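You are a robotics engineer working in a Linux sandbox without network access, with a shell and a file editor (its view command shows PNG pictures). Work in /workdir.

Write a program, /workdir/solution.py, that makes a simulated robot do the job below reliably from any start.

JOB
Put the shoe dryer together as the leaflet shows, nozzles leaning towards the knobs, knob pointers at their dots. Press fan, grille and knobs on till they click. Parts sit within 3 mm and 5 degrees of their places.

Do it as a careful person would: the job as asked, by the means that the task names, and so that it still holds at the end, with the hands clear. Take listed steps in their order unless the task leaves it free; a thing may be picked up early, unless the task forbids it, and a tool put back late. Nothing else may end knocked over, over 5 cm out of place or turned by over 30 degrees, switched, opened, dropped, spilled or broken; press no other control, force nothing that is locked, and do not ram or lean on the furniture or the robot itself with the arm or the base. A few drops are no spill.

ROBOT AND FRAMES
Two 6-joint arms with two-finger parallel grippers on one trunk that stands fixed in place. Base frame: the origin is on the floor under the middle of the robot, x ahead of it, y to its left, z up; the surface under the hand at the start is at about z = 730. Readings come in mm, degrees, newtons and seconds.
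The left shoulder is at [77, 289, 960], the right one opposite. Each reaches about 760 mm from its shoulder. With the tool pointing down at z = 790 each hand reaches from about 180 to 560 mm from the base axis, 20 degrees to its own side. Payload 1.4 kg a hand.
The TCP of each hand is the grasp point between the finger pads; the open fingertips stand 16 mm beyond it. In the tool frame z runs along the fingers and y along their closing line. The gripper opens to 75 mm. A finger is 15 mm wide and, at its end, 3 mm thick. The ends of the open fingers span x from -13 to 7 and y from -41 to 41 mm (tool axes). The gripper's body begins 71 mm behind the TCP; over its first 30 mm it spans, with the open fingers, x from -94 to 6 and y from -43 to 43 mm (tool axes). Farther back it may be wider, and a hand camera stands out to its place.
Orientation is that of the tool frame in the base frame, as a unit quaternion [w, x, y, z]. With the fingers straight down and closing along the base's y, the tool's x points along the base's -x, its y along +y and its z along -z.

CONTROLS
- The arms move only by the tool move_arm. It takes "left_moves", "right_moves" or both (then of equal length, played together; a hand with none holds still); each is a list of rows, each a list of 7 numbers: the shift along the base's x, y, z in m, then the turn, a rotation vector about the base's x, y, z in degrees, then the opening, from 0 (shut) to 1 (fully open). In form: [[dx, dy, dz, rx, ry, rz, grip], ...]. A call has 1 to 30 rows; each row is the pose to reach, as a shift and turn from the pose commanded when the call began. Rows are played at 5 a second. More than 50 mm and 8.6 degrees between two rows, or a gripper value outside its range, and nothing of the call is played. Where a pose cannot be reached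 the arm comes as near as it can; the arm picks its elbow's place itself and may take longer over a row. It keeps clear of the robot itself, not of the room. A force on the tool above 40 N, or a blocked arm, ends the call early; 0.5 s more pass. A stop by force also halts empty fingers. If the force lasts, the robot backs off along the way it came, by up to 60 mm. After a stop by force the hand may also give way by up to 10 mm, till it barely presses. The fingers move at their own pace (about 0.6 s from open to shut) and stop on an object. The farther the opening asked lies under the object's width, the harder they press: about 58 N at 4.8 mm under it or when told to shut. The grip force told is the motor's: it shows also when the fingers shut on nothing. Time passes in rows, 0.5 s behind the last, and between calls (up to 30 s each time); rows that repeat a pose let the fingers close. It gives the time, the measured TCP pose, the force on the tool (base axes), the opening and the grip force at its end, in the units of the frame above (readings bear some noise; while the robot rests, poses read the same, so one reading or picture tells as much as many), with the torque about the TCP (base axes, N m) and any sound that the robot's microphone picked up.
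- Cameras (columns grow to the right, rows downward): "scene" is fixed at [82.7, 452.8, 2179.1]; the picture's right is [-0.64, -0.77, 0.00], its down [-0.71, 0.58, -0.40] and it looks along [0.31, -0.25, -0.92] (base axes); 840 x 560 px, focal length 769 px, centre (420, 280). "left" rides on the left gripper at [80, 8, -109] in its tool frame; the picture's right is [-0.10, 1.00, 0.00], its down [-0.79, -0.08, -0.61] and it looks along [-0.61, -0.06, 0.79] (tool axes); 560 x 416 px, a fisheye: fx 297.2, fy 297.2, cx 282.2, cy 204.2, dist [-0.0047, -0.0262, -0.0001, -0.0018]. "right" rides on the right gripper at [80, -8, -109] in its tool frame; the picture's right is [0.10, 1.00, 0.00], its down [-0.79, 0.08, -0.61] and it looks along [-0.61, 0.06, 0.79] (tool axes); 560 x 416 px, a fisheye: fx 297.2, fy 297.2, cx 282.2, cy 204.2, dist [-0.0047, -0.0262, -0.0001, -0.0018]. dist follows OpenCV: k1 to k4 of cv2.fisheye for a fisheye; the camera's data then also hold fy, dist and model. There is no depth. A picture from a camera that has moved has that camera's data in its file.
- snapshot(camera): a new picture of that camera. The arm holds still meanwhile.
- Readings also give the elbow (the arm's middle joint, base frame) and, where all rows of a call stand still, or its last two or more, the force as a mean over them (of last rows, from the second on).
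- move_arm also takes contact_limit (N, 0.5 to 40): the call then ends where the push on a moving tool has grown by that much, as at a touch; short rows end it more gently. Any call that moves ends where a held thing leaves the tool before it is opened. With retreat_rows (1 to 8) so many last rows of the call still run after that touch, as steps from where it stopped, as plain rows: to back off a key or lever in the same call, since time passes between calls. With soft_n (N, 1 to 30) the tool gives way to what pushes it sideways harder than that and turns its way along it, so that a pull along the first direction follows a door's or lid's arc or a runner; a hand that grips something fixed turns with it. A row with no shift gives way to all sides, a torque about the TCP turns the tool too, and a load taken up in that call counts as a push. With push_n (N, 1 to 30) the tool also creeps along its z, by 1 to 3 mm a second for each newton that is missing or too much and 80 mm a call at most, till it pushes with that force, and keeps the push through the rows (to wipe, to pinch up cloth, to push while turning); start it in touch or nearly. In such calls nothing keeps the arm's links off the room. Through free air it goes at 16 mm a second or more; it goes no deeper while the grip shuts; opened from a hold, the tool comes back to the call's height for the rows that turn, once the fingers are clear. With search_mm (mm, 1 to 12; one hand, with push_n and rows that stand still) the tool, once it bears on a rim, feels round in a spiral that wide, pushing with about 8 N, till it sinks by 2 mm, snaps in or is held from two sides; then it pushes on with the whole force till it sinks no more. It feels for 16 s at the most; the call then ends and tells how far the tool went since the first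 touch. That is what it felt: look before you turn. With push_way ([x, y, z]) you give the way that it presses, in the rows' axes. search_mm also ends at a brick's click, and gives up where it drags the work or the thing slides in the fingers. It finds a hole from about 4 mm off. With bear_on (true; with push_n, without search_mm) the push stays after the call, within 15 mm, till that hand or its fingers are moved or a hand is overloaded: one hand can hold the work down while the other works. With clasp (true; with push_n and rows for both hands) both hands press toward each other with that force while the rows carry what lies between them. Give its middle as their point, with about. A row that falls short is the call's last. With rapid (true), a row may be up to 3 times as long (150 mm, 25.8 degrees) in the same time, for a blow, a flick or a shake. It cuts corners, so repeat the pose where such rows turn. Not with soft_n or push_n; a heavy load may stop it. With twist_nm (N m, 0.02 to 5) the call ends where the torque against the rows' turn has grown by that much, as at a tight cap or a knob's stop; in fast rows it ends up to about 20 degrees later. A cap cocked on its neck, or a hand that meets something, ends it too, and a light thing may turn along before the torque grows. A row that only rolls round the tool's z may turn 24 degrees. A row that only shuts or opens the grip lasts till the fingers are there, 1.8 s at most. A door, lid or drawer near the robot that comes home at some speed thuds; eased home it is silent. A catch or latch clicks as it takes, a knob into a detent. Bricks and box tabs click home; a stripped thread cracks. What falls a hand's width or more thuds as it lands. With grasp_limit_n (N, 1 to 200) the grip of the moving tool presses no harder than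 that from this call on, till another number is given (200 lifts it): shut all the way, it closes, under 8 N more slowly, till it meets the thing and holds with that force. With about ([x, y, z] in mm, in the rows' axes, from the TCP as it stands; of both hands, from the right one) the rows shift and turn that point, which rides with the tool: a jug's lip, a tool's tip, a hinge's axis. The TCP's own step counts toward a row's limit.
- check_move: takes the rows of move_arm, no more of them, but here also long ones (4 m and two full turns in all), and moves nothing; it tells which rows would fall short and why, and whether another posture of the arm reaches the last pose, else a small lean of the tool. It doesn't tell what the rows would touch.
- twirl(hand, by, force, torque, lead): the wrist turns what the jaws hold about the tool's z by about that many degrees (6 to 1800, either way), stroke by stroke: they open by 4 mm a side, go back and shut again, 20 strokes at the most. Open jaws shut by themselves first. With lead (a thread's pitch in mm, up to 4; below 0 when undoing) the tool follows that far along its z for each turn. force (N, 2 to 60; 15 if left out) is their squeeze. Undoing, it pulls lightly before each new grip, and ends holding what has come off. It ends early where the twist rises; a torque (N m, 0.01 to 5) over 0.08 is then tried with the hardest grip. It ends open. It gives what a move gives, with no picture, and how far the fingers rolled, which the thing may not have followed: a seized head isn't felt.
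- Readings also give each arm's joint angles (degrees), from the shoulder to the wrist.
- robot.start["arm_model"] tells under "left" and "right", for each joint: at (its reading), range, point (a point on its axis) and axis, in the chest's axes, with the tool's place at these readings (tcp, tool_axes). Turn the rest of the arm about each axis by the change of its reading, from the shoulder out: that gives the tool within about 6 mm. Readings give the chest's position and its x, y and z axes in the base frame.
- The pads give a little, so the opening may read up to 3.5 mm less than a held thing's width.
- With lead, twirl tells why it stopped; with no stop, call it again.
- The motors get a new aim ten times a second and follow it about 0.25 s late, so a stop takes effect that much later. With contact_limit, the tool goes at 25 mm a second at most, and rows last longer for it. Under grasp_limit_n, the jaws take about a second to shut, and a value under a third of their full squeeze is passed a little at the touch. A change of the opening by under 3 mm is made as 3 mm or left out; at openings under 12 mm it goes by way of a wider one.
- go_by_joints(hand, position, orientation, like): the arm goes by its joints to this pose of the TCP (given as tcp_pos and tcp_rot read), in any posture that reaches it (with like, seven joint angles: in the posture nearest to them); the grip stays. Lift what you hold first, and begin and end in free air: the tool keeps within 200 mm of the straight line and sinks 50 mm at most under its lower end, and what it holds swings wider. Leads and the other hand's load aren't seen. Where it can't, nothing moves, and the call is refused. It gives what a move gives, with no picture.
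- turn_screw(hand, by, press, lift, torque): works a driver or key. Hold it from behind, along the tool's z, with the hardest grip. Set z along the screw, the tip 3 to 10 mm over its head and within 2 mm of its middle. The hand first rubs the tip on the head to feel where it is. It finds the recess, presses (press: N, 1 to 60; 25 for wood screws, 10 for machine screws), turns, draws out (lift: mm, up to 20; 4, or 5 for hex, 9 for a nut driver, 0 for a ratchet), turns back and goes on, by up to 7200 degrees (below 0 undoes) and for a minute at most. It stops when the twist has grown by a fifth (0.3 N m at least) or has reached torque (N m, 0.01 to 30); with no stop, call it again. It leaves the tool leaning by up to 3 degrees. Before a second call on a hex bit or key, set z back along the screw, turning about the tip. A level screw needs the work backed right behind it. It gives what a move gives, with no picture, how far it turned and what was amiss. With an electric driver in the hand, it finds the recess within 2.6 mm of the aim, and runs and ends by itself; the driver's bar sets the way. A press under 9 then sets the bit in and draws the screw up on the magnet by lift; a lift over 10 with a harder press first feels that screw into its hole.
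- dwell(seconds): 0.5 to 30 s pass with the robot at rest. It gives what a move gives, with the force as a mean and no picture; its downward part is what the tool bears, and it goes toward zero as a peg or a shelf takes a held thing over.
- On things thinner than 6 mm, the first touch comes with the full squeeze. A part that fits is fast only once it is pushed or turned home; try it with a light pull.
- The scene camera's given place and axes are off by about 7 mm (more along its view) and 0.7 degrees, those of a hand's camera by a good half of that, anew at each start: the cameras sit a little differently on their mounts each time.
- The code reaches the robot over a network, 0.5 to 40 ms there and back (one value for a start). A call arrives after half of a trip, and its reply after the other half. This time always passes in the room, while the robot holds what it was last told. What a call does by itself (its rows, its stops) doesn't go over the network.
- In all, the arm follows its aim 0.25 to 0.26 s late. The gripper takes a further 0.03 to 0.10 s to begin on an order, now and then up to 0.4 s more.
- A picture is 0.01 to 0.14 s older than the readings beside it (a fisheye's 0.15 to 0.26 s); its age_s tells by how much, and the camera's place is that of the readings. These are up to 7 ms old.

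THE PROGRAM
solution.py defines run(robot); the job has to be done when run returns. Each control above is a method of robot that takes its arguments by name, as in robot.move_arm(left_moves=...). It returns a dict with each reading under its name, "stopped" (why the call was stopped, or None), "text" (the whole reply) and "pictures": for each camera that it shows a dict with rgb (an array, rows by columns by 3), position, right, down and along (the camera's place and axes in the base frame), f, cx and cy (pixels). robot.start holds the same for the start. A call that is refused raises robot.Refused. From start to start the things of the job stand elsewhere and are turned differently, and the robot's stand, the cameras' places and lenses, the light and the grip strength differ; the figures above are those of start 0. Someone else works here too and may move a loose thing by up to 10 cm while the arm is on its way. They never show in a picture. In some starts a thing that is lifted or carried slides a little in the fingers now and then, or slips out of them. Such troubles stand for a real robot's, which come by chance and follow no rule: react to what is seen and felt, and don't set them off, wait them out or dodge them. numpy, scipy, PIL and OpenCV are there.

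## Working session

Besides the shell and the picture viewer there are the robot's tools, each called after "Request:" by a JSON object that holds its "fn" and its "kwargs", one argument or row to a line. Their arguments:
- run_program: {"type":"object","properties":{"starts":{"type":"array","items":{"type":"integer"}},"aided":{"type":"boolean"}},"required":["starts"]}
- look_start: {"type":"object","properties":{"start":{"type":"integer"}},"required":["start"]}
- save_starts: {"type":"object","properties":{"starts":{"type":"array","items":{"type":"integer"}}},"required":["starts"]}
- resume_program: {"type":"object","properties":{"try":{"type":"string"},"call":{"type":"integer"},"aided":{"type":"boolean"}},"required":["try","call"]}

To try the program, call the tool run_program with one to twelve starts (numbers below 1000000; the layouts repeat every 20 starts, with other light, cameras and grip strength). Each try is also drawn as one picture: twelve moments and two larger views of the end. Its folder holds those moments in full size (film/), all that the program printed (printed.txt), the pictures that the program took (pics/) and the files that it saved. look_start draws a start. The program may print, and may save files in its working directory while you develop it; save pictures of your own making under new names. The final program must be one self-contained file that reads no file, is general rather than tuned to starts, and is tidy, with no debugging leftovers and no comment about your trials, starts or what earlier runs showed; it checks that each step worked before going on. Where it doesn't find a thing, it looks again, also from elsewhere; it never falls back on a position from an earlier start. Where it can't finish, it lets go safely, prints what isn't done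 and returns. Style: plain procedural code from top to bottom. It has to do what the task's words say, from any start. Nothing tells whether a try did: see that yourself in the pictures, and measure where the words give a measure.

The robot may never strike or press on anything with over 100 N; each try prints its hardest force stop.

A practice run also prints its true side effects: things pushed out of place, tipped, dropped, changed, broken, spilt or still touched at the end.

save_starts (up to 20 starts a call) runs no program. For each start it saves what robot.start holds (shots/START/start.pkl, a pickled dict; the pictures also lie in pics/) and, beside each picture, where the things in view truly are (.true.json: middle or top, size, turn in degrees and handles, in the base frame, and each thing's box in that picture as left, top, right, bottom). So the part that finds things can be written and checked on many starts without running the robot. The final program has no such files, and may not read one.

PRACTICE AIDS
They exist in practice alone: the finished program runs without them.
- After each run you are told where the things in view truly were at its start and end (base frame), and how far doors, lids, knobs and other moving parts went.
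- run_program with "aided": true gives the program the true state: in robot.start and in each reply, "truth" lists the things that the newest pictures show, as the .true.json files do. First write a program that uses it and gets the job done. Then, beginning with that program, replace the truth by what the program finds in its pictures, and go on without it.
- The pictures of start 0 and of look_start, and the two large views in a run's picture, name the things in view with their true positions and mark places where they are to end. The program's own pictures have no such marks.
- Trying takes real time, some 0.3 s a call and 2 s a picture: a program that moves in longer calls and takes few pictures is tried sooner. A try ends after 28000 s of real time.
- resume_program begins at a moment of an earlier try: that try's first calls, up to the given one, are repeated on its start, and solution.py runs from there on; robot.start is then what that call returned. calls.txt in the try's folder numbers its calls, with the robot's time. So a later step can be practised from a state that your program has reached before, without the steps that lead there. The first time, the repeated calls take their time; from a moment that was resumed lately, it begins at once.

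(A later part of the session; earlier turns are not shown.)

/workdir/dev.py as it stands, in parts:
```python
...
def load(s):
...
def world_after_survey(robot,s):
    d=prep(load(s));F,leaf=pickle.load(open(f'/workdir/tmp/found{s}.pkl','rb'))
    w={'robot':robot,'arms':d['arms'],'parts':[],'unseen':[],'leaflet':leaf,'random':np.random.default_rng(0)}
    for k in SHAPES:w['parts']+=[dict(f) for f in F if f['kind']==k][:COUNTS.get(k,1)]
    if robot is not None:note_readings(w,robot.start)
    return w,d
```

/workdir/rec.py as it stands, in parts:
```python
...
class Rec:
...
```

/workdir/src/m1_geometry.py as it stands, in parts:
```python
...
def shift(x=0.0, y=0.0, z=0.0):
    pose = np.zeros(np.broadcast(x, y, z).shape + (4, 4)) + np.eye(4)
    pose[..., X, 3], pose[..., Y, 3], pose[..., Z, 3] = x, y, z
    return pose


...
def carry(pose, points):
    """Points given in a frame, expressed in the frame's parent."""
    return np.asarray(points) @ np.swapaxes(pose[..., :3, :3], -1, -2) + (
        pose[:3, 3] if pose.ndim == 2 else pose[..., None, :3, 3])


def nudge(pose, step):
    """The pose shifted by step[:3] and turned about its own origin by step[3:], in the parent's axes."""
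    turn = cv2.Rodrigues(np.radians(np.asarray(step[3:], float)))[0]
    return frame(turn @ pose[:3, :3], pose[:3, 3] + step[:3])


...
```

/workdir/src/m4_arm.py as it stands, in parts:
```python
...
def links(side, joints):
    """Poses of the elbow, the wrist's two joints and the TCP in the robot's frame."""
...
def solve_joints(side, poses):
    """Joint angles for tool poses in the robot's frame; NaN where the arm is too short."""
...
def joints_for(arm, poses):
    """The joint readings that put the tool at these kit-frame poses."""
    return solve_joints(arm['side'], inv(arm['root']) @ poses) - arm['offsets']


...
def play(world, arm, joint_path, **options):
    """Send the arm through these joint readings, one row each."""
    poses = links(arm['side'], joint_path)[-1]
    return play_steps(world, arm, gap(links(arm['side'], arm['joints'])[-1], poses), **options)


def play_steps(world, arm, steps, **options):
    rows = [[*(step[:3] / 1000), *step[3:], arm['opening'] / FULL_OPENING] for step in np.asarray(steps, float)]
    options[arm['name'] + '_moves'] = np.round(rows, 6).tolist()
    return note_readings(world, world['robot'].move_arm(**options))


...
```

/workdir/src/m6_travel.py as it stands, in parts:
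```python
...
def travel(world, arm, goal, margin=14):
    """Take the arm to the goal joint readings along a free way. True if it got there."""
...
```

```bash
cd /workdir && cat src/m7_seeing.py
```

```text
# ---------------------------------------------------------------- finding the parts

WOOD_TINT = np.array([1.19, 1, 0.74])
HUE_SECTORS = {TEAL: (160, 207, 0.36), GREEN: (213, 264, 0.45), YELLOW: (271, 287, 0.32), ORANGE: (300, 329, 0.58),
               RED: (330, 380, 0.35), BLUE: (95, 155, 0.22)}
MAT = solid(166, -172, 44, 203, TABLE, TABLE + 1)
LEAFLET_WIDTH, LEAFLET_HEIGHT, LEAFLET_LEAN = 420, 297, 27.5
CELL = 4.0
SURE_ENOUGH, BEYOND_DOUBT = 0.45, 0.72
WHOLE_TABLE = np.array([[-310, -590, TABLE - 3], [350, 610, 70]])


def corners_of(body):
    signs = np.array([[x, y, z] for x in (-1, 0, 1) for y in (-1, -0.5, 0, 0.5, 1) for z in (-1, 1)])
    return carry(body[0], signs * body[1])


def covered_by(view, solids):
    """Which pixels show one of the solids."""
    image = np.zeros(view['open'].shape, np.uint8)
    for body in solids:
        fill_hull(image, project(view, corners_of(body)))
    return image > 0


def board_colours(view):
    points = np.array([[x, y, BOARD] for x in range(-190, 121, 15) for y in range(-380, 381, 15)])
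    pixels = project(view, points[~hidden(view['pose'][:3, 3], points, FIXTURES, 3)])
    colours = sample(view['rgb'], pixels)
    return colours[(sample(view['open'], pixels) > 0.99) & (colours.max(1) < 240)]


def label_hues(view, tint, papers):
    """Give each pixel its hue class. On the base, the mat and the papers only dark grey counts as grey."""
    rgb = cv2.GaussianBlur(view['rgb'], (0, 0), 0.7) * (WOOD_TINT / tint).astype(np.float32) + 6
    redness, blueness = np.log(rgb[..., 0] / rgb[..., 1]), np.log(rgb[..., 2] / rgb[..., 1])
    strength, angle = np.hypot(redness, blueness), (np.degrees(np.arctan2(blueness, redness)) - 60) % 360 + 60
    warmth = 0.5 * redness - 0.85 * blueness
    neutral = (redness > -0.085) & (warmth < 0.17) & (strength < 0.25)
    ground = ~neutral & (strength < 0.45) & (view['open'] > 0)
    light = rgb[..., 1] / np.median(rgb[..., 1][ground] if ground.sum() > 500 else rgb[..., 1])
    hues = np.full(light.shape, GROUND_HUE, np.uint8)
    hues[covered_by(view, FIXTURES[1:]) | ((light < 0.45) & (redness < 0)) | (view['rgb'][..., 0] > 245)] = UNSURE
    tinged = np.interp(light, [0.25, 0.35, 0.5, 0.7, 1], [0.47, 0.39, 0.27, 0.21, 0.17])
    hues[neutral | ((warmth < tinged) & (strength < tinged + 0.05) & (redness > -0.085))] = GREY
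    hues[neutral & (light > 1.5)] = WHITE
    for surface, share in [([BASE], 0.35), ([MAT], 0.65), (papers, 0.7)]:
        area = covered_by(view, surface) & (hues == GREY)
        lit = covered_by(view, surface) & neutral & (view['open'] > 0)
        if lit.any():
            hues[area & (light > share * np.percentile(light[lit], 70))] = UNSURE
    for hue, (first, last, least) in HUE_SECTORS.items():
        hues[(angle > first) & (angle < last) & (strength > least)] = hue
    rims = cv2.morphologyEx((hues == YELLOW).astype(np.uint8), cv2.MORPH_CLOSE, np.ones((5, 5), np.uint8))
    for outline in cv2.findContours(rims, cv2.RETR_EXTERNAL, cv2.CHAIN_APPROX_SIMPLE)[0]:
        cv2.fillConvexPoly(rims, cv2.convexHull(outline), 1)
    hues[(rims > 0) & (hues <= GREY)] = YELLOW
    view['hues'], view['light'], view['pale'] = hues, light, (neutral & (light > 0.9)).astype(np.float32)


def hues_at(view, points, screens):
    """The hue class that the view shows for each point, -1 where it doesn't show the point."""
    height, width = view['open'].shape
    column, row = np.clip(np.rint(project(view, points)), 0, [width - 1, height - 1]).astype(int).T
    hues = np.where(view['open'][row, column] > 0, view['hues'][row, column].astype(np.int8), -1)
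    shown = np.flatnonzero(hues >= 0)
    hues[shown[hidden(view['pose'][:3, 3], points[shown], screens)]] = -1
    return hues


def count_votes(views, points, screens):
    """How many views show each hue class at each point."""
    votes = np.zeros((BLUE + 2, len(points)), np.uint8)
    for view in views:
        votes[hues_at(view, points, screens), np.arange(len(points))] += 1
    return votes[:-1]


def support(votes, hue):
    """From -1 to 1: how well the votes agree that there is a thing of this hue."""
    votes = votes.astype(np.float32)
    against = votes[GROUND_HUE] + votes[WHITE] + 0.15 * (votes[UNSURE:].sum(0) - votes[hue])
    return (votes[hue] - against) / (votes[hue] + against + 1)


def climb(score, poses, spreads, random, tries=120):
    """The best pose found by shaking the best of the given ones by ever smaller (6-number) spreads."""
    for wobble in spreads:
        best = poses[np.argsort(-score(poses))[:6]]
        poses = best[random.integers(len(best), size=tries)]
        steps = random.normal(0, 1, (tries, 6)) * wobble
        poses[:, :3, :3] = Rotation.from_rotvec(steps[:, 3:], degrees=True).as_matrix() @ poses[:, :3, :3]
        poses[:, :3, 3] += steps[:, :3]
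        poses = np.concatenate([best, poses])
    scores = score(poses)
    return poses[scores.argmax()], scores.max()


def find_leaflet(views, random):
    """Solids of the leaflet's card and its strut; none if no view shows it."""
    lean, half = rot(Y, LEAFLET_LEAN), LEAFLET_WIDTH / 2
    border = [(y, z, 0, out) for y in np.linspace(-half + 20, half - 20, 9) for z, out in ((0, -1), (LEAFLET_HEIGHT, 1))]
    border += [(side * half, z, side, 0) for side in (-1, 1) for z in np.linspace(15, LEAFLET_HEIGHT - 15, 8)]
    border = np.array(border)
    points = [carry(lean, np.column_stack([0 * border[:, 0], border[:, :2] + way * border[:, 2:]]))
              for way in (-5, -40, 5, 25)]
    points, signs = np.vstack(points), np.repeat([1, 1, -1, -1], len(border))

    def score(poses):
        total = np.zeros(len(poses))
        for view in views:
            pixels = project(view, carry(poses, points))
            total += ((sample(view['pale'], pixels) - 0.5) * sample(view['open'], pixels)) @ signs
        return total

    x, y, yaw = np.mgrid[130:341:30, -450:481:30, -24:25:8].reshape(3, -1)
    pose, merit = climb(score, shift(x, y, TABLE) @ rot(Z, yaw), np.outer([12, 8, 5, 3, 2, 1], [1, 1, 0, 0, 0, 0.3]), random)
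    card = moved(pose @ lean, [solid(2, 0, 3, half + 1, 0, LEAFLET_HEIGHT)])
    strut = moved(pose @ shift(x=181) @ rot(Y, -20), [solid(0, 0, 4, half - 5, 0, 215)])
    return card + strut if merit > 40 else []


def edge_evidence(view, shape, pose, reach, screens):
    """Find the shape's outline in a view: its points, their pixel offsets and slopes, and which were found."""
    eye = carry(inv(pose), view['pose'][:3, 3])
    edges, marks = shape['edges'], shape['marks']
    facing = [np.sum((eye - edges[:, :3]) * edges[:, k:k + 3], 1) for k in (6, 9)]
    outline = facing[0] * facing[1] < 0
    edges = edges[outline, :6] * np.where(facing[1][outline, None] > 0, [1, 1, 1, -1, -1, -1], 1)
    edges = edges[~hidden(eye, edges[:, :3], shape['solids'], -0.7)]
    if shape['hue'] == GREY:
        edges = edges[carry(pose, edges[:, :3])[:, Z] > TABLE + 6]
    rays, light, dark = unit(eye - marks[:, :3]), marks[:, 6:9], marks[:, 9:]
    shaded = ((light - dark) @ pose[Z, :3] > 0.6) | np.all(light == dark, 1)
    marks = marks[shaded & (np.sum(rays * light, 1) > 0.3) & (np.sum(rays * dark, 1) > 0.3), :6]
    is_mark = np.repeat([False, True], [len(edges), len(marks)])
    points = carry(pose, np.vstack([edges, marks])[:, :3])
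    pixels, normals, slopes = edge_geometry(view, points, np.vstack([edges, marks])[:, 3:] @ pose[:3, :3].T)
    shown = (sample(view['open'], pixels) > 0.99) & ~hidden(view['pose'][:3, 3], points, screens, 0.5)
    points, pixels, normals, slopes, is_mark = (a[shown] for a in (points, pixels, normals, slopes, is_mark))
    offsets = np.arange(-reach - 2.25, reach + 2.3, 0.5)
    line = pixels[:, None] + offsets[:, None] * normals[:, None]
    colours = sample(view['rgb'], line)
    column, row = np.moveaxis(np.clip(np.rint(line), 0, np.array(view['open'].shape[::-1]) - 1).astype(int), -1, 0)
    hues = view['hues'][row, column]
    own = uniform_filter1d((hues == shape['hue']) + 0.4 * (hues == UNSURE), 3, axis=1)
    step, middle = colours[:, 5:-2] - colours[:, 2:-5], (offsets[7:] + offsets[:-7]) / 2
    level = colours[:, 5:-2].mean(2) + colours[:, 2:-5].mean(2) + 40
    tinting = norm(step - step.mean(2, keepdims=True), axis=2)
    contrast = np.where(is_mark[:, None], np.maximum(step.sum(2), 0) / 2, np.hypot(norm(step, axis=2), 2 * tinting))
    border = np.where(is_mark[:, None], 0.7 * own[:, :-7], own[:, :-7] * (1.25 - own[:, 7:]) + 0.05)
    found, merit = best_peak(contrast, middle, border * np.exp(-0.5 * (middle / reach) ** 2) / level)
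    telling = np.where(is_mark, 1, 1 - 0.6 * own[:, -4:].mean(1))
    return points, found, slopes, merit > 0.03, np.maximum(telling, merit > 0.03)


def fit_shape(views, shape, pose, reaches, screens, prior=None):
    """Move the pose till the shape's outline lies on the pictures' edges; also gives information and fit."""
    pivot = shift(*shape['middle'])
    start = pose = pose @ pivot
    prior = spread(10, 15) if prior is None else prior
    for reach in reaches:
        evidence = [edge_evidence(view, shape, pose @ inv(pivot), reach, screens) for view in views]
        points, offsets, slopes, found, telling = (np.concatenate(column) for column in zip(*evidence))
        rows = motion_rows(points[found], slopes[found], pose[:3, 3])
        step, information = robust_step(rows, offsets[found], 0.25 + reach / 5, prior, gap(pose, start))
        pose = nudge(pose, step)
    fit = np.sum(np.exp(-0.5 * ((offsets[found] - rows @ step) / 0.6) ** 2)) / (telling.sum() + 20)
    return pose @ inv(pivot), information, fit


def look_alikes(kind):
    """Moves that take a part into poses that look much the same."""
    middle = shift(*SHAPES[kind]['middle'])
    flips = [np.eye(4), rot(Y, 180)]
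    if kind.endswith('duct'):
        flips += [rot(Z, 90), rot(Z, 90) @ rot(Y, 180)]
    elif kind == 'cartridge':
        flips = [np.eye(4), rot(Y, 90)]
    elif kind.endswith('knob'):
        flips += [rot(Z, yaw) @ rot(Y, 90) for yaw in (0, 90, 180, 270)]
    elif kind == 'nozzle':
        flips = [np.eye(4), rot(Y, -28) @ rot(X, 180) @ rot(Y, 28)]
    return [middle @ flip @ inv(middle) for flip in flips]


def showing(views, point):
    """The views that have the point in sight, nearest first."""
    near = sorted(views, key=lambda view: norm(view['pose'][:3, 3] - point))
    spots = point + 20 * np.vstack([np.eye(3), -np.eye(3)])
    return [view for view in near if np.sum(hues_at(view, spots, [BASE]) >= 0) > 2]


def solids_near(solids, point, radius):
    return [body for body in solids if distance_to(body, point) < radius]


def wrong_shade(views, shape, pose):
    """How far the part's brightness lies outside of what its kind has; lying, a duct catches more light."""
    points = carry(pose, shape['inside'])
    lights = np.concatenate([sample(view['light'], project(view, points))[hues_at(view, points, []) == shape['hue']]
                             for view in views])
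    light = np.median(lights) / (1 + 0.5 * norm(pose[:2, Z])) if len(lights) else 1
    return min(abs(np.log(light / np.clip(light, *shape['shades']))), 0.6)


def judge(views, kind, pose, screens, reaches=(5, 4, 3, 2, 1.5), prior=None):
    """Refine a guessed pose; gives a finding, with a quality from its outline, its hues and how it rests."""
    shape = SHAPES[kind]
    screens = solids_near(screens, pose[:3, 3], 260)
    pose, information, fit = fit_shape(views, shape, pose, reaches, screens, prior)
    points = carry(pose, np.vstack([shape['inside'], shape['outside']]))
    inside, outside = support(count_votes(views, points, screens), shape['hue']).reshape(2, -1)
    points = points[:len(inside)]
    heights = [distance_to(body, points).min() for body in GROUND + screens]
    misplaced = max(-min(heights[:2]), 0) + min(max(min(heights) - 6, 0), 10)
    crowded = np.mean(np.min([distance_to(body, points) for body in GROUND + solids_near(screens, pose[:3, 3], 120)
                              if body[1][Z] != (HOLDER_TOP - BOARD) / 2], 0) < 0)
    quality = (fit + 0.5 * inside.mean() - 0.5 * np.maximum(outside, 0).mean() - 0.04 * misplaced
               - 1.5 * max(crowded - 0.25, 0) - wrong_shade(views, shape, pose))
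    return {'kind': kind, 'pose': pose, 'information': information, 'fit': fit, 'quality': quality}


def settled(kind, pose):
    """The pose laid level on its nearest side and put down on the table or the board."""
    middle = pose @ shift(*SHAPES[kind]['middle'])
    axis = middle[:3, np.abs(middle[Z, :3]).argmax()]
    axis = axis * np.sign(axis[Z])
    middle = nudge(middle, np.concatenate([[0, 0, 0], unit(np.cross(axis, UP)) * angle_between(axis, UP)]))
    pose = middle @ shift(*-SHAPES[kind]['middle'])
    points = carry(pose, SHAPES[kind]['edges'][:, :3])
    return shift(z=-min(distance_to(body, points + 100 * UP).min() - 100 for body in GROUND)) @ pose


def best_reading(views, guesses, screens, random):
    """The best finding near the guesses (kind, pose); while it is doubtful, its neighbours are tried too."""
    findings = [judge(views, kind, pose @ flip, screens) for kind, pose in guesses for flip in look_alikes(kind)]
    for turn in range(24):
        best = max(findings, key=lambda finding: finding['quality'])
        if not 0.1 + 0.012 * turn < best['quality'] < 1 - 0.008 * turn:
            break
        kind = random.choice([best['kind']] + [kind for kind, _ in guesses if kind.endswith('duct')])
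        middle = best['pose'] @ shift(*SHAPES[best['kind']]['middle'])
        middle = nudge(middle, random.normal(0, [2, 2, 2, 6, 6, 6]))
        if kind.endswith('duct'):
            middle = middle @ shift(z=random.choice([-12, 0, 12])) @ rot(Z, random.normal(0, 25))
        flips = look_alikes(kind)
        pose = middle @ shift(*-SHAPES[kind]['middle']) @ flips[turn % len(flips)]
        findings.append(judge(views, kind, settled(kind, pose) if turn // 4 % 2 == 0 else pose, screens))
    best = max(findings, key=lambda finding: finding['quality'])
    return judge(views, best['kind'], best['pose'], screens, (3, 2, 1.5))


def search_field(field, corner, kind, seed, random):
    """The pose near the seed at which a part of this kind best fills a grid of support values."""
    shape = SHAPES[kind]
    points = np.vstack([shape['inside'], shape['outside'][::2]]) - shape['middle']
    weights = np.repeat([1, -0.7], [len(shape['inside']), len(points) - len(shape['inside'])]) / len(shape['inside'])

    def score(poses):
        cells = np.clip(((carry(poses, points) - corner) / CELL + 0.5).astype(int), 0, np.array(field.shape) - 1)
        return field[cells[..., X], cells[..., Y], cells[..., Z]] @ weights

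    guesses = []
    for _ in range(3):
        poses = shift(*(seed + random.normal(0, 6, (1500, 3))).T)
        poses[:, :3, :3] = Rotation.random(len(poses), random_state=random).as_matrix()
        poses[:100, :3, :3] = rot(Z, random.uniform(0, 360, 100))[:, :3, :3]
        guesses.append(climb(score, poses, np.outer([8, 6, 5, 4, 3, 2, 1.5, 1], [1, 1, 1, 2, 2, 2]), random, 200))
    pose, merit = max(guesses, key=lambda guess: guess[1])
    return pose @ shift(*-shape['middle']), merit


def find_parts(views, wanted, region, known, random):
    """Findings, best first, of the wanted kinds {kind: count} in a box region, beside the known solids."""
    corner = region[0]
    grid = np.stack(np.meshgrid(*(np.arange(low, high, CELL) for low, high in region.T), indexing='ij'), -1)
    floor = count_votes(views, grid[:, :, 0].reshape(-1, 3), [BASE]).reshape(-1, *grid.shape[:2])
    table = cv2.erode((floor[GROUND_HUE] > floor[GREY] + floor[WHITE]).astype(np.uint8), None)
    fill_hull(table, np.argwhere(table | (distance_to(GROUND[1], grid[:, :, 0]) < 0))[:, ::-1].copy())
    free = np.repeat(cv2.dilate(table, None, iterations=5)[..., None] > 0, grid.shape[2], 2)

    def clear_out(solids, margin):
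        for body in solids:
            extent = (carry(body[0], body[1] * np.array(list(np.ndindex(2, 2, 2))) * 2 - body[1]) - corner) / CELL
            block = tuple(slice(max(int(a) - 2, 0), max(int(b) + 4, 0)) for a, b in zip(extent.min(0), extent.max(0)))
            free[block] &= distance_to(body, grid[block]) > margin

    free &= np.pad(np.ones(np.array(free.shape) - 2, bool), 1)
    clear_out([GROUND[1], BASE] + known, 0)
    votes = count_votes(views, grid[free], [BASE] + [body for body in known if norm(body[1]) > 150])
    counted, findings, screens = free.copy(), [], FIXTURES + known
    for hue in dict.fromkeys(SHAPES[kind]['hue'] for kind in wanted):
        kinds = [kind for kind in wanted if SHAPES[kind]['hue'] == hue]
        field = np.full(free.shape, -1, np.float32)
        field[counted] = support(votes, hue)
        seeds = sum(weight * gaussian_filter(np.maximum(field, 0), width, mode='constant', truncate=2.5)
                    for weight, width in ((1.25, 1.6), (-1.25, 7)))
        for _ in range(2 * sum(wanted[kind] for kind in kinds) + 10):
            seed = grid[np.unravel_index(np.argmax(seeds * free), seeds.shape)]
            sure = [finding['kind'] for finding in findings if finding['quality'] > BEYOND_DOUBT]
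            if np.max(seeds * free) < 0.2 or all(sure.count(kind) >= wanted[kind] for kind in kinds):
                break
            near = showing(views, seed)[:9]
            guesses = [(kind, search_field(np.where(free, field, -0.5), corner, kind, seed, random)[0]) for kind in kinds]
            best = best_reading(near, guesses, screens, random)
            if best['quality'] > SURE_ENOUGH:
                findings.append(best)
                screens = screens + moved(best['pose'], SHAPES[best['kind']]['solids'])
                clear_out(moved(best['pose'], SHAPES[best['kind']]['solids']), 2)
                for body in moved(best['pose'], SHAPES[best['kind']]['solids']):
                    near = np.nonzero(seeds > 0.15)
                    seeds[near] *= distance_to(body, grid[near]) > 12
            near = np.nonzero(seeds > 0.15)
            seeds[near] *= norm(grid[near] - seed, axis=1) > 30
    return sorted(findings, key=lambda finding: -finding['quality'])
```

```bash
cd /workdir && cat dev.py rec.py t22.py survey_run.py; cat solution.py | head -60
```

```text
"""load src modules into one namespace for offline work"""
import glob,sys,pickle,time,json
import numpy as np
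np.set_printoptions(precision=2,suppress=True,linewidth=170)
for _f in sorted(glob.glob('/workdir/src/m*.py')):
    exec(compile(open(_f).read(),_f,'exec'))
def mont(ims,cols,out,scale=1,labels=None):
    ims=[cv2.resize(i,None,fx=scale,fy=scale,interpolation=cv2.INTER_CUBIC if scale>1 else cv2.INTER_AREA) if scale!=1 else i.copy() for i in ims]
    H=max(i.shape[0] for i in ims);W=max(i.shape[1] for i in ims)
    rows=(len(ims)+cols-1)//cols;M=np.zeros((rows*H,cols*W,3),np.uint8)
    for k,i in enumerate(ims):
        y,x=k//cols*H,k%cols*W;M[y:y+i.shape[0],x:x+i.shape[1]]=i
        if labels is not None: cv2.putText(M,str(labels[k]),(x+4,y+14),0,0.45,(0,255,255),1)
    cv2.imwrite(out,M)
def bgr(v):return np.ascontiguousarray(np.clip(v['rgb'],0,255).astype(np.uint8)[...,::-1])
SURVEYS={int(f.split('start')[1].split('/')[0]):f for f in sorted(glob.glob('/workdir/runs/008_*/log.pkl')+glob.glob('/workdir/runs/010_*/log.pkl')+glob.glob('/workdir/runs/*/survey.pkl'))}
def load(s):
    d=pickle.load(open(SURVEYS[s],'rb'))
    for v in d['views']:v['rgb']=v['rgb'].astype(np.float32);v['open']=v['open'].astype(np.float32)
    for a in d['arms']:set_calibration(a,a['calibration'])
    o=np.mean([inv(a['stand'])[:3,3] for a in d['arms']],0);d['origin']=np.array([round((o[0]-399)/50)*50+399,round((o[1]+59)/50)*50-59,799.])
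    T={}
    for f in glob.glob(f'/workdir/shots/{s%20}/pics/*.true.json'):
        for t in json.load(open(f))['things']:T[tuple(t['centre'])]=dict(t,c=np.array(t['centre'])-d['origin'])
    d['truth']=list(T.values());return d
HC=np.array([[90,120,140],[255,255,255],[190,170,190],[30,30,30],[200,200,0],[0,200,0],[0,255,255],[0,130,255],[0,0,230],[255,60,0]],np.uint8)
def hueim(v):return HC[v['hues']]*(v['open'][...,None]>0)
def prep(d):
    for v in d['views']:v['arm']=0 if any(np.allclose(v['joints'],q[0]) for q in d['arms'][0]['sightings']) else 1 if any(np.allclose(v['joints'],q[0]) for q in d['arms'][1]['sightings']) else int(np.argmin([norm(gap(tool_pose(a,v['joints'])@a['mount'],v['pose'])) for a in d['arms']]))
    for k,a in enumerate(d['arms']):
        c=np.median(np.vstack([board_colours(v) for v in d['views'] if v['arm']==k]),0);a['tint']=c/c[1]
    for v in d['views']:label_hues(v,d['arms'][v['arm']]['tint'],[])
    d['leaflet']=find_leaflet(d['views'],np.random.default_rng(0))
    for v in d['views']:label_hues(v,d['arms'][v['arm']]['tint'],d['leaflet'])
    return d
TN={'fan grille':'grille','charcoal cartridge':'cartridge','dryer nozzle':'nozzle'}
def bbox_centre(kind,pose):
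    P=SHAPES[kind]['edges'][:,:3];return carry(pose,(P.min(0)+P.max(0))/2)
def tilt_of(pose):return np.degrees(np.arccos(np.clip(pose[2,2],-1,1)))
def tile(v,kind,pose,size=130,screens=[]):
    sh=SHAPES[kind];P=edge_evidence(v,sh,pose,2,screens);uv=project(v,P[0]);al=project(v,carry(pose,sh['inside']))
    c=(al.max(0)+al.min(0))/2;w=int(min((al.max(0)-al.min(0)).max(),300)*.65)+5
    t=cv2.resize(cv2.getRectSubPix(bgr(v),(2*w,2*w),(float(np.clip(c[0],0,559)),float(np.clip(c[1],0,415)))),(size,size),interpolation=cv2.INTER_CUBIC)
    for u,ok in zip((uv-np.clip(c,0,[559,415]))*size/(2*w)+size/2-.5,P[3]):cv2.circle(t,(int(round(u[0])),int(round(u[1]))),0,(255,0,255) if ok else (0,255,255),-1)
    return t
def tile2(v,kind,pose,size=260,screens=[],reach=2):
    sh=SHAPES[kind];P=edge_evidence(v,sh,pose,reach,screens);uv=project(v,P[0]);al=project(v,carry(pose,sh['inside']))
    c=np.clip((al.max(0)+al.min(0))/2,0,[559,415]);w=int(min((al.max(0)-al.min(0)).max(),300)*.65)+5
    t=cv2.resize(cv2.getRectSubPix(bgr(v),(2*w,2*w),(float(c[0]),float(c[1]))),(size,size),interpolation=cv2.INTER_CUBIC)
    if len(uv):
        n=unit((project(v,P[0]+0.05*unit(P[2]))-uv))
        for u,u2,ok in zip((uv-c)*size/(2*w)+size/2-.5,(uv+n*P[1][:,None]-c)*size/(2*w)+size/2-.5,P[3]):
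            if ok:cv2.line(t,tuple(np.round(u).astype(int)),tuple(np.round(u2).astype(int)),(255,0,255),1)
            cv2.circle(t,tuple(np.round(u).astype(int)),0,(0,0,255) if ok else (0,255,255),-1)
    return t
def world_after_survey(robot,s):
    d=prep(load(s));F,leaf=pickle.load(open(f'/workdir/tmp/found{s}.pkl','rb'))
    w={'robot':robot,'arms':d['arms'],'parts':[],'unseen':[],'leaflet':leaf,'random':np.random.default_rng(0)}
    for k in SHAPES:w['parts']+=[dict(f) for f in F if f['kind']==k][:COUNTS.get(k,1)]
    if robot is not None:note_readings(w,robot.start)
    return w,d
"""dev: recording proxy for the robot"""
import pickle,time,cv2,numpy as np
class Rec:
    def __init__(s,robot):
        s.r=robot;s.start=robot.start;s.Refused=robot.Refused;s.log=[('start',{},robot.start)]
    def __getattr__(s,n):
        f=getattr(s.r,n)
        def g(**kw):
            r=f(**kw);s.log.append((n,kw,r));return r
        return g
    def save(s,**extra):pickle.dump(dict(log=s.log,**extra),open('log.pkl','wb'))
from dev import *
import itertools
def light_world(s):
    d=load(s);F,leaf=pickle.load(open(f'/workdir/tmp/found{s}.pkl','rb'))
    w={'robot':None,'arms':d['arms'],'parts':[],'unseen':[],'leaflet':leaf,'random':np.random.default_rng(0)}
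    for k in SHAPES:w['parts']+=[dict(f) for f in F if f['kind']==k][:COUNTS.get(k,1)]
    for p in w['parts']:
        if p['kind']=='cartridge' and p['pose'][2,2]<-.5:p['pose']=p['pose']@shift(z=44)@rot(Y,180)
    return w,d
if __name__=='__main__':
  for s in map(int,sys.argv[1:]):
    w,d=light_world(s);t=time.time();txt=f"{s} kit {d['origin'][:2]}"
    for kind,places in leaflet_steps():
        parts=[p for p in w['parts'] if p['kind']==kind];places=list(places);txt+=' |'
        while parts:
            tk=[[grasp_ease(a,kind,p['pose'],obstacles(w,a,[p])) for a in w['arms']] for p in parts]
            pt=[[grasp_ease(a,kind,pl['pose'],obstacles(w,a,parts),pl['depth']+20) for a in w['arms']] for pl in places]
            M=[[max((best_move(a,kind,tk[i][k],pt[j][k],pl['pose']) for k,a in enumerate(w['arms'])),key=lambda m:m['score']) for j,pl in enumerate(places)] for i in range(len(parts))]
            S=np.array([[m['score'] for m in r] for r in M]);perm=max(itertools.permutations(range(len(places)),len(parts)),key=lambda p:sum(max(S[i,j],-.5) for i,j in enumerate(p)))
            i=max(range(len(parts)),key=lambda i:S[i,perm[i]]+20*(places[perm[i]]['pose'][0,3]>0));j=perm[i];m=M[i][j]
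            can=max(np.nanmax(np.r_[0,x]) for x in tk[i]);canp=max(np.nanmax(np.r_[0,x]) for x in pt[j])
            txt+=f" {m['arm']['name'][0]}{m['score']:.1f}" if m['score']>-5 else f" [X T{tilt_of(parts[i]['pose']):.0f} take {can:.1f} put {canp:.1f}]"
            parts[i]['pose']=places[j]['pose'];parts.pop(i);places.pop(j)
    print(txt,round(time.time()-t))
import sys
sys.path.insert(0,'/workdir')
from dev import *
from rec import Rec
def run(robot):
    t=time.time();r=Rec(robot);w=new_world(r)
    w['unseen']=[solid(0,0,600,900,TABLE,50),solid(450,330,300,330,TABLE,330)]
    L,Rr=w['arms'];views=[]
    for arm in w['arms']:
        follow(w,arm,[np.array([40.0*arm['side'],-5,105,65,0,0])])
    pts=np.array([[x,y,-40.] for x in range(-190,300,40) for y in range(-440,441,40) if not(abs(x)<85 and abs(y)<140)])
    for arm in w['arms']:
        if arm is Rr: Rr['kit guess']=inv(L['stand']);set_calibration(Rr,Rr['calibration'])
        ok=find_kit(w,arm);print(ok,len(arm['sightings']),end=' ')
    for arm in w['arms']:set_opening(w,arm,0)
    ch=choose_views(w,w['arms'],pts,(260,360),20)
    views=look_from(w,sorted(ch,key=lambda c:c[0]['side']))
    for arm in w['arms']:park(w,arm);print(len(arm['sightings']),end=' ')
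    for v in views:v['rgb']=v['rgb'].round().astype(np.uint8);v['open']=v['open'].astype(np.uint8)
    pickle.dump(dict(views=views,arms=w["arms"]),open("survey.pkl","wb"));print(len(views),round(time.time()-t))
import sys
sys.path.insert(0,'/workdir')
from dev import *
from rec import Rec
BAND=np.array([.2,.45,.5,.4,.2,.3])
def fine(arm):return solve_joints(arm['side'],arm['read'])
def run(robot):
    r=Rec(robot);w,d=world_after_survey(r,5);L,R=w['arms'];rg=np.random.default_rng(0);E={0:[],1:[],2:[]}
    def rel(path):return play_steps(w,L,gap(L['read'],links(1,np.array(path))[-1]))
    for k in range(30):
        while True:
          T=shift(rg.uniform(-60,60),rg.uniform(0,100),rg.uniform(60,120))@rot(Y,-rg.uniform(0,50))@DOWN@rot(Z,rg.uniform(-60,60))
          if joint_room(L,shift(z=30)@T)>5:break
        travel(w,L,joints_for(L,shift(z=30)@T));es=[];m=k%3
        def note():
            e=gap(tool_now(L),T);es.append([np.hypot(*e[:2]),norm(e[3:]),e[2]])
        if m==0:
            for h in (20,13,8,4):rel([joints_for(L,shift(z=h)@T)]);note()
        elif m==1:
            for h in (20,13,8,4):
                q=fine(L);g=joints_for(L,shift(z=h)@T);rel([q+(g-q)*f for f in(.4,.8,1)]);note()
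        else:
            g=joints_for(L,shift(z=4)@T);D=joints_for(L,shift(z=10)@T)-g;D=np.where(D<0,-1,1)*np.maximum(abs(D),2.5*BAND)
            for it in range(4):rel([g+D,g+D,g+.5*D,g+.15*D,g]);note()
        q=fine(L);rel([q+(joints_for(L,T)-joints_for(L,shift(z=4)@T))*f for f in(.5,1)]);note()
        E[m].append(es)
    for m in E:
        a=np.array(E[m]);print(m,'lat rms',np.sqrt((a[...,0]**2).mean(0)),'max',a[...,0].max(0),'ang',np.sqrt((a[...,1]**2).mean(0)),'z sd',a[...,2].std(0))
    rel([joints_for(L,shift(z=3)@T)]);p=[tool_now(L)[:3,3]]
    for t in (.5,1,3):note_readings(w,robot.dwell(seconds=t));p.append(tool_now(L)[:3,3])
    print(np.diff(p,axis=0))
```

View /workdir/start0/pics/000_scene.png

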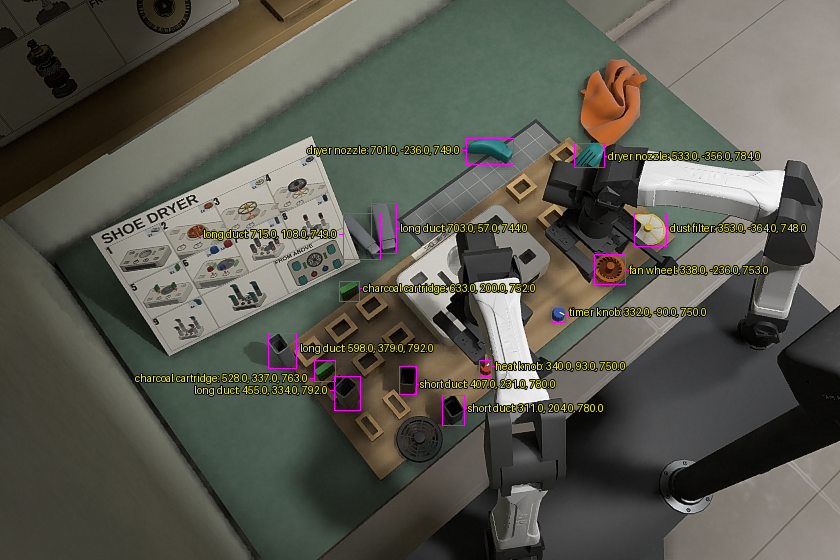

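```bash
cd /workdir && ls runs/ | tail -20; for r in runs/01[2-5]*; do echo $r; ls $r; wc -l $r/calls.txt; done; python3 -c "
import json;d=json.load(open('shots/5/pics/000_scene.true.json'));print(d.keys());[print(t) for t in d['things'][:5]]"; cat t20.py | head -40
```

```text
010_start16
010_start17
010_start19
010_start2
010_start3
010_start4
010_start8
011_start10
011_start11
011_start13
011_start15
011_start18
011_start5
011_start6
011_start7
011_start9
012_start5
013_start5
014_start5
015_start5
runs/012_start5
calls.txt
film
film.png
pics
printed.txt
probe.pkl
solution.py
856 runs/012_start5/calls.txt
runs/013_start5
calls.txt
film
film.png
log.pkl
printed.txt
solution.py
155 runs/013_start5/calls.txt
runs/014_start5
calls.txt
film
film.png
printed.txt
solution.py
91 runs/014_start5/calls.txt
runs/015_start5
calls.txt
film
film.png
printed.txt
solution.py
263 runs/015_start5/calls.txt
dict_keys(['time_s', 'things'])
{'name': 'long duct', 'centre': [463.0, 429.0, 792.0], 'size': [36.0, 28.0, 103.0], 'yaw': 0.0, 'tilt': 0, 'foot_top_z': [741.0, 844.0], 'box': [260, 218, 273, 246]}
{'name': 'dryer nozzle', 'centre': [523.0, -104.0, 784.0], 'size': [40.0, 55.0, 86.0], 'yaw': 86.0, 'tilt': 0, 'foot_top_z': [741.0, 827.0]}
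{'name': 'long duct', 'centre': [313.0, 227.0, 792.0], 'size': [36.0, 28.0, 103.0], 'yaw': -56.0, 'tilt': 0, 'foot_top_z': [741.0, 844.0], 'box': [313, 275, 341, 308]}
{'name': 'dryer nozzle', 'centre': [617.0, -242.0, 741.0], 'size': [40.0, 55.0, 86.0], 'yaw': 105.0, 'tilt': 70, 'foot_top_z': [701.0, 782.0], 'box': [524, 214, 541, 228]}
{'name': 'long duct', 'centre': [559.0, 149.0, 781.0], 'size': [36.0, 28.0, 103.0], 'yaw': 81.0, 'tilt': 0, 'foot_top_z': [730.0, 833.0], 'box': [370, 191, 389, 225]}
from dev import *
out={}
for s in range(20):
    d=prep(load(s));F,_=pickle.load(open(f'tmp/found{s}.pkl','rb'))
    for f in F:
        if not f['kind'].endswith('duct'):continue
        c=bbox_centre(f['kind'],f['pose']);m=[t for t in d['truth'] if t['name'].endswith('duct') and norm(t['c']-c)<16]
        if not m:continue
        P=carry(f['pose'],SHAPES[f['kind']]['inside']);W=showing(d['views'],c)[:9]
        L=np.concatenate([sample(v['light'],project(v,P))[hues_at(v,P,[])==GREY] for v in W])
        out.setdefault((m[0]['name'],m[0]['tilt']>45),[]).append(np.percentile(L,[50,75]))
for k,v in out.items():print(k,len(v),np.percentile(v,[0,10,50,90,100],axis=0).T.round(2).tolist())
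```

```bash
cd /workdir && cat > solution.py <<'EOF'
import sys
sys.path.insert(0,'/workdir')
from dev import *
from rec import Rec
def run(robot):
    r=Rec(robot);w,d=world_after_survey(r,5);L,R=w['arms'];rg=np.random.default_rng(0);D=[]
    for pitch,at in ((0,(-20,70)),(40,(30,125))):
        T=shift(*at,16)@rot(Y,-pitch)@DOWN;T=shift(z=-(carry(T,[0,0,16])[2]-5*np.sin(np.radians(pitch))))@T
        travel(w,L,joints_for(L,shift(z=30)@T))
        play(w,L,[joints_for(L,shift(z=10)@T)]*2)
        cmd=L['read'].copy();base=inv(L['root'])@T;base=links(1,joints_for(L,T))[-1]
        for k in range(26):
            goal=nudge(base,np.r_[rg.normal(0,3,2),-rg.uniform(6,22),rg.normal(0,2,3)])
            st=gap(cmd,goal);rep=play_steps(w,L,[st*.5,st,st,st]);cmd=goal
            D.append((pitch,cmd,L['read'].copy(),L['joints'].copy(),rep['left_ft_force'],rep['left_torque'],rep['stopped']))
        goal=nudge(base,np.r_[0,0,30,0,0,0]);st=gap(cmd,goal);play_steps(w,L,[st*.3,st*.6,st,st])
    pickle.dump(D,open('stiff.pkl','wb'))
EOF
```

```text
(no output)
```

Request:
{"fn": "resume_program", "kwargs": {
  "try": "runs/011_start5",
  "call": 79,
  "aided": true
}}

```text
start 5: the program ran to its end; ended at 219 s after 59 calls; force stops 1, the hardest at 40 N; side effects: none; picture: runs/016_start5/film.png
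truly, at the start (base frame, mm): long duct middle [463.0, 429.0, 792.0], turned 0.0 degrees; dryer nozzle middle [523.0, -104.0, 784.0], turned 86.0 degrees; long duct middle [313.0, 227.0, 792.0], turned -56.0 degrees; dryer nozzle middle [617.0, -242.0, 741.0], turned 105.0 degrees; long duct middle [559.0, 149.0, 781.0], turned 81.0 degrees; dryer nozzle middle [409.0, -228.0, 784.0], turned 172.0 degrees; long duct middle [331.0, 526.0, 748.0], turned -116.0 degrees; dryer nozzle middle [379.0, -299.0, 786.0], turned -90.0 degrees; short duct middle [348.0, 295.0, 780.0], turned -167.0 degrees; charcoal cartridge middle [215.0, 415.0, 763.0], turned 162.0 degrees; short duct middle [541.0, 301.0, 769.0], turned -6.0 degrees; charcoal cartridge middle [438.0, 209.0, 763.0], turned -155.0 degrees; dust filter middle [273.0, -325.0, 748.0], turned 172.0 degrees; heat knob middle [283.0, 83.0, 750.0], turned 160.0 degrees; timer knob middle [217.0, -16.0, 750.0], turned -119.0 degrees; fan wheel middle [214.0, -196.0, 753.0], turned 21.0 degrees
truly, at the end (base frame, mm): long duct middle [463.0, 429.0, 792.0], turned 0.0 degrees; dryer nozzle middle [523.0, -104.0, 784.0], turned 86.0 degrees; long duct middle [313.0, 227.0, 792.0], turned -56.0 degrees; dryer nozzle middle [617.0, -242.0, 741.0], turned 105.0 degrees; long duct middle [559.0, 149.0, 781.0], turned 81.0 degrees; dryer nozzle middle [409.0, -228.0, 784.0], turned 172.0 degrees; long duct middle [331.0, 526.0, 748.0], turned -116.0 degrees; dryer nozzle middle [380.0, -299.0, 786.0], turned -90.0 degrees; short duct middle [348.0, 295.0, 780.0], turned -167.0 degrees; charcoal cartridge middle [215.0, 415.0, 763.0], turned 162.0 degrees; charcoal cartridge middle [438.0, 209.0, 763.0], turned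 -155.0 degrees; dust filter middle [273.0, -325.0, 748.0], turned 172.0 degrees; heat knob middle [283.0, 83.0, 750.0], turned 160.0 degrees; timer knob middle [217.0, -16.0, 750.0], turned -119.0 degrees; fan wheel middle [214.0, -196.0, 753.0], turned 21.0 degrees; fan grille middle [225.0, 181.0, 754.0], turned 178.0 degrees
```

```bash
cd /workdir && cat > t23.py <<'EOF'
from dev import *
D=pickle.load(open('runs/016_start5/stiff.pkl','rb'))
def jac(q):
    T=links(1,q)[-1];J=gap(T,links(1,q+0.01*np.eye(6))[-1])/0.01
    return J  # row j: mm/deg, deg/deg
rows=[]
for p,cmd,rd,q,F,M,st in D:
    qf=solve_joints(1,rd);qc=solve_joints(1,cmd);J=jac(qf)
    tau=J[:,:3]@np.array(F)/1000*57.3+J[:,3:]@np.array(M)
    rows.append(np.r_[p,qc-qf,tau,F,st is not None])
rows=np.array(rows);print(rows[::3])
for p in (0,40):
  r=rows[rows[:,0]==p];n=np.flatnonzero(r[:,-1]);r=r[:n[0]] if len(n) else r
  for j in range(6):
    A=np.c_[r[:,1+j],np.ones(len(r))];c=np.linalg.lstsq(A,r[:,7+j],rcond=None)[0];print(p,len(r),j,'K Nm/rad',round(c[0]*57.3,1),'icpt',round(c[1],2),'res',np.std(A@c-r[:,7+j]).round(3),'range',np.ptp(r[:,1+j]).round(1))
EOF
python3 t23.py
```

```text
[[ 0.   -0.25 -0.03  1.02 -1.44 -0.43 -0.42 -0.45 -1.52 -0.92  0.07  0.24 -0.02 -0.2  -1.2   4.2   0.  ]
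 [ 0.   -0.07  0.87 -0.44  0.25 -1.11  0.11 -0.28 -0.4   0.59  0.78  0.16  0.05 -2.9   0.9   2.3   0.  ]
 [ 0.   -0.4   1.7   1.72 -3.16 -1.03 -0.81  0.2  -4.1  -1.9   0.7   0.19  0.07 -0.8   1.1  12.2   0.  ]
 [ 0.   -0.43  0.86  1.25 -1.58 -0.84  0.18  0.3  -2.42 -1.42  0.17  0.03  0.01  0.7   0.5   6.9   0.  ]
 [ 0.   -0.28  1.1   0.76 -2.39 -0.47  0.14  0.27 -1.83 -0.5   0.68 -0.03  0.04 -1.    1.4   5.8   0.  ]
 [ 0.   -0.06  0.1   0.91 -0.41 -1.23  0.57 -0.21 -1.27 -0.66  0.17  0.19  0.01 -0.3  -0.4   3.7   0.  ]
 [ 0.   -0.24  1.05  1.5  -2.13 -0.99 -0.25  0.12 -3.46 -2.29 -0.03  0.15  0.02  1.5  -0.4   9.3   0.  ]
 [ 0.   -0.28  0.14  1.12 -1.72 -0.18 -0.32  0.59 -1.31 -0.81  0.03 -0.17  0.05  1.1   1.2   3.5   0.  ]
 [ 0.   -0.26  0.11  0.76 -1.27 -0.98  0.2  -0.37 -1.25 -0.61  0.17  0.26 -0.06 -0.7  -0.8   3.6   0.  ]
 [40.   -0.11  2.63  1.39 -3.15  0.62  0.69 -0.14 -0.28 -0.44 -0.21  0.06 -0.03  0.6  -0.6   0.5   0.  ]
 [40.    0.    2.43  1.08 -3.62  0.52  0.58  0.25  0.97  0.57  0.17  0.    0.02  0.9   0.4  -2.9   0.  ]
 [40.    0.19  2.4   0.78 -3.17  1.29  1.01  0.21  0.45  0.42  0.18 -0.11  0.07  0.    0.6  -1.1   0.  ]
 [40.   -0.09  3.43  1.53 -4.53  0.56  1.3  -0.13 -0.05  0.08  0.06  0.05  0.01 -0.5  -0.1   0.3   0.  ]
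 [40.    0.02  2.75  1.45 -4.17  0.92  1.24 -0.04 -0.19 -0.38 -0.22 -0.01 -0.01  0.7  -0.4   0.1   0.  ]
 [40.   -0.01  3.14  1.36 -3.93  0.87  0.63  0.23 -0.04  0.37  0.23 -0.09  0.06 -1.    1.1   0.7   0.  ]
 [40.   -0.03  3.03  0.98 -3.17  0.89  0.93  0.21  0.08  0.99  0.58 -0.14  0.04 -2.9   1.6   0.9   0.  ]
 [40.   -0.07  3.07  1.35 -3.74  0.7   0.77 -0.02  0.23  0.2   0.08  0.04 -0.01 -0.1   0.   -0.6   0.  ]
 [40.    0.21  2.9   1.46 -4.21  1.22  1.05  0.17 -0.12 -0.26 -0.14 -0.08  0.06  0.8   0.3   0.1   0.  ]]
0 26 0 K Nm/rad -50.5 icpt -0.15 res 0.251 range 0.9
0 26 1 K Nm/rad -83.8 icpt -0.87 res 0.776 range 2.1
0 26 2 K Nm/rad -70.2 icpt 0.06 res 0.297 range 2.3
0 26 3 K Nm/rad -0.3 icpt 0.29 res 0.244 range 4.3
0 26 4 K Nm/rad -5.6 icpt 0.08 res 0.133 range 2.4
0 26 5 K Nm/rad -4.1 icpt 0.01 res 0.042 range 1.4
numpy/_core/_methods.py:222: RuntimeWarning: Degrees of freedom <= 0 for slice
  ret = _var(a, axis=axis, dtype=dtype, out=out, ddof=ddof,
numpy/_core/_methods.py:180: RuntimeWarning: invalid value encountered in divide
  arrmean = um.true_divide(arrmean, div, out=arrmean,
numpy/_core/_methods.py:214: RuntimeWarning: invalid value encountered in scalar divide
  ret = ret.dtype.type(ret / rcount)
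Traceback (most recent call last):
  File "/workdir/t23.py", line 15, in <module>
    A=np.c_[r[:,1+j],np.ones(len(r))];c=np.linalg.lstsq(A,r[:,7+j],rcond=None)[0];print(p,len(r),j,'K Nm/rad',round(c[0]*57.3,1),'icpt',round(c[1],2),'res',np.std(A@c-r[:,7+j]).round(3),'range',np.ptp(r[:,1+j]).round(1))
                                                                                                                                                                                                  ~~~~~~^^^^^^^^^^
ValueError: zero-size array to reduction operation maximum which has no identity
```

```bash
cd /workdir && sed -n 76,145p runs/016_start5/calls.txt | cut -c1-230
```

```text
76 132.8 s move_arm
77 132.8 s snapshot
78 133.6 s move_arm
79 134.4 s move_arm
80 141.9 s move_arm
81 142.7 s move_arm
82 143.6 s move_arm
83 144.9 s move_arm
84 146.3 s move_arm
85 147.6 s move_arm
86 148.9 s move_arm
87 150.3 s move_arm
88 151.6 s move_arm
89 152.9 s move_arm
90 154.3 s move_arm
91 155.6 s move_arm
92 156.9 s move_arm
93 158.3 s move_arm
94 159.6 s move_arm
95 160.9 s move_arm
96 162.3 s move_arm
97 163.6 s move_arm
98 164.9 s move_arm
99 166.3 s move_arm
100 167.6 s move_arm
101 168.9 s move_arm
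102 170.3 s move_arm
103 171.6 s move_arm
104 172.9 s move_arm
105 174.3 s move_arm
106 175.6 s move_arm
107 176.9 s move_arm
108 178.3 s move_arm
109 179.6 s move_arm
110 182.2 s move_arm
111 183.1 s move_arm
112 184.2 s move_arm
113 185.5 s move_arm
114 186.8 s move_arm
115 188.2 s move_arm
116 189.5 s move_arm
117 190.8 s move_arm
118 192.2 s move_arm
119 193.5 s move_arm
120 194.8 s move_arm
121 196.2 s move_arm
122 197.5 s move_arm
123 198.8 s move_arm
124 200.2 s move_arm
125 201.5 s move_arm
126 202.8 s move_arm
127 204.2 s move_arm
128 205.5 s move_arm
129 206.8 s move_arm
130 208.2 s move_arm
131 209.5 s move_arm
132 210.8 s move_arm
133 212.2 s move_arm
134 213.5 s move_arm
135 214.8 s move_arm
136 216.2 s move_arm
137 217.5 s move_arm
138 218.8 s move_arm
```

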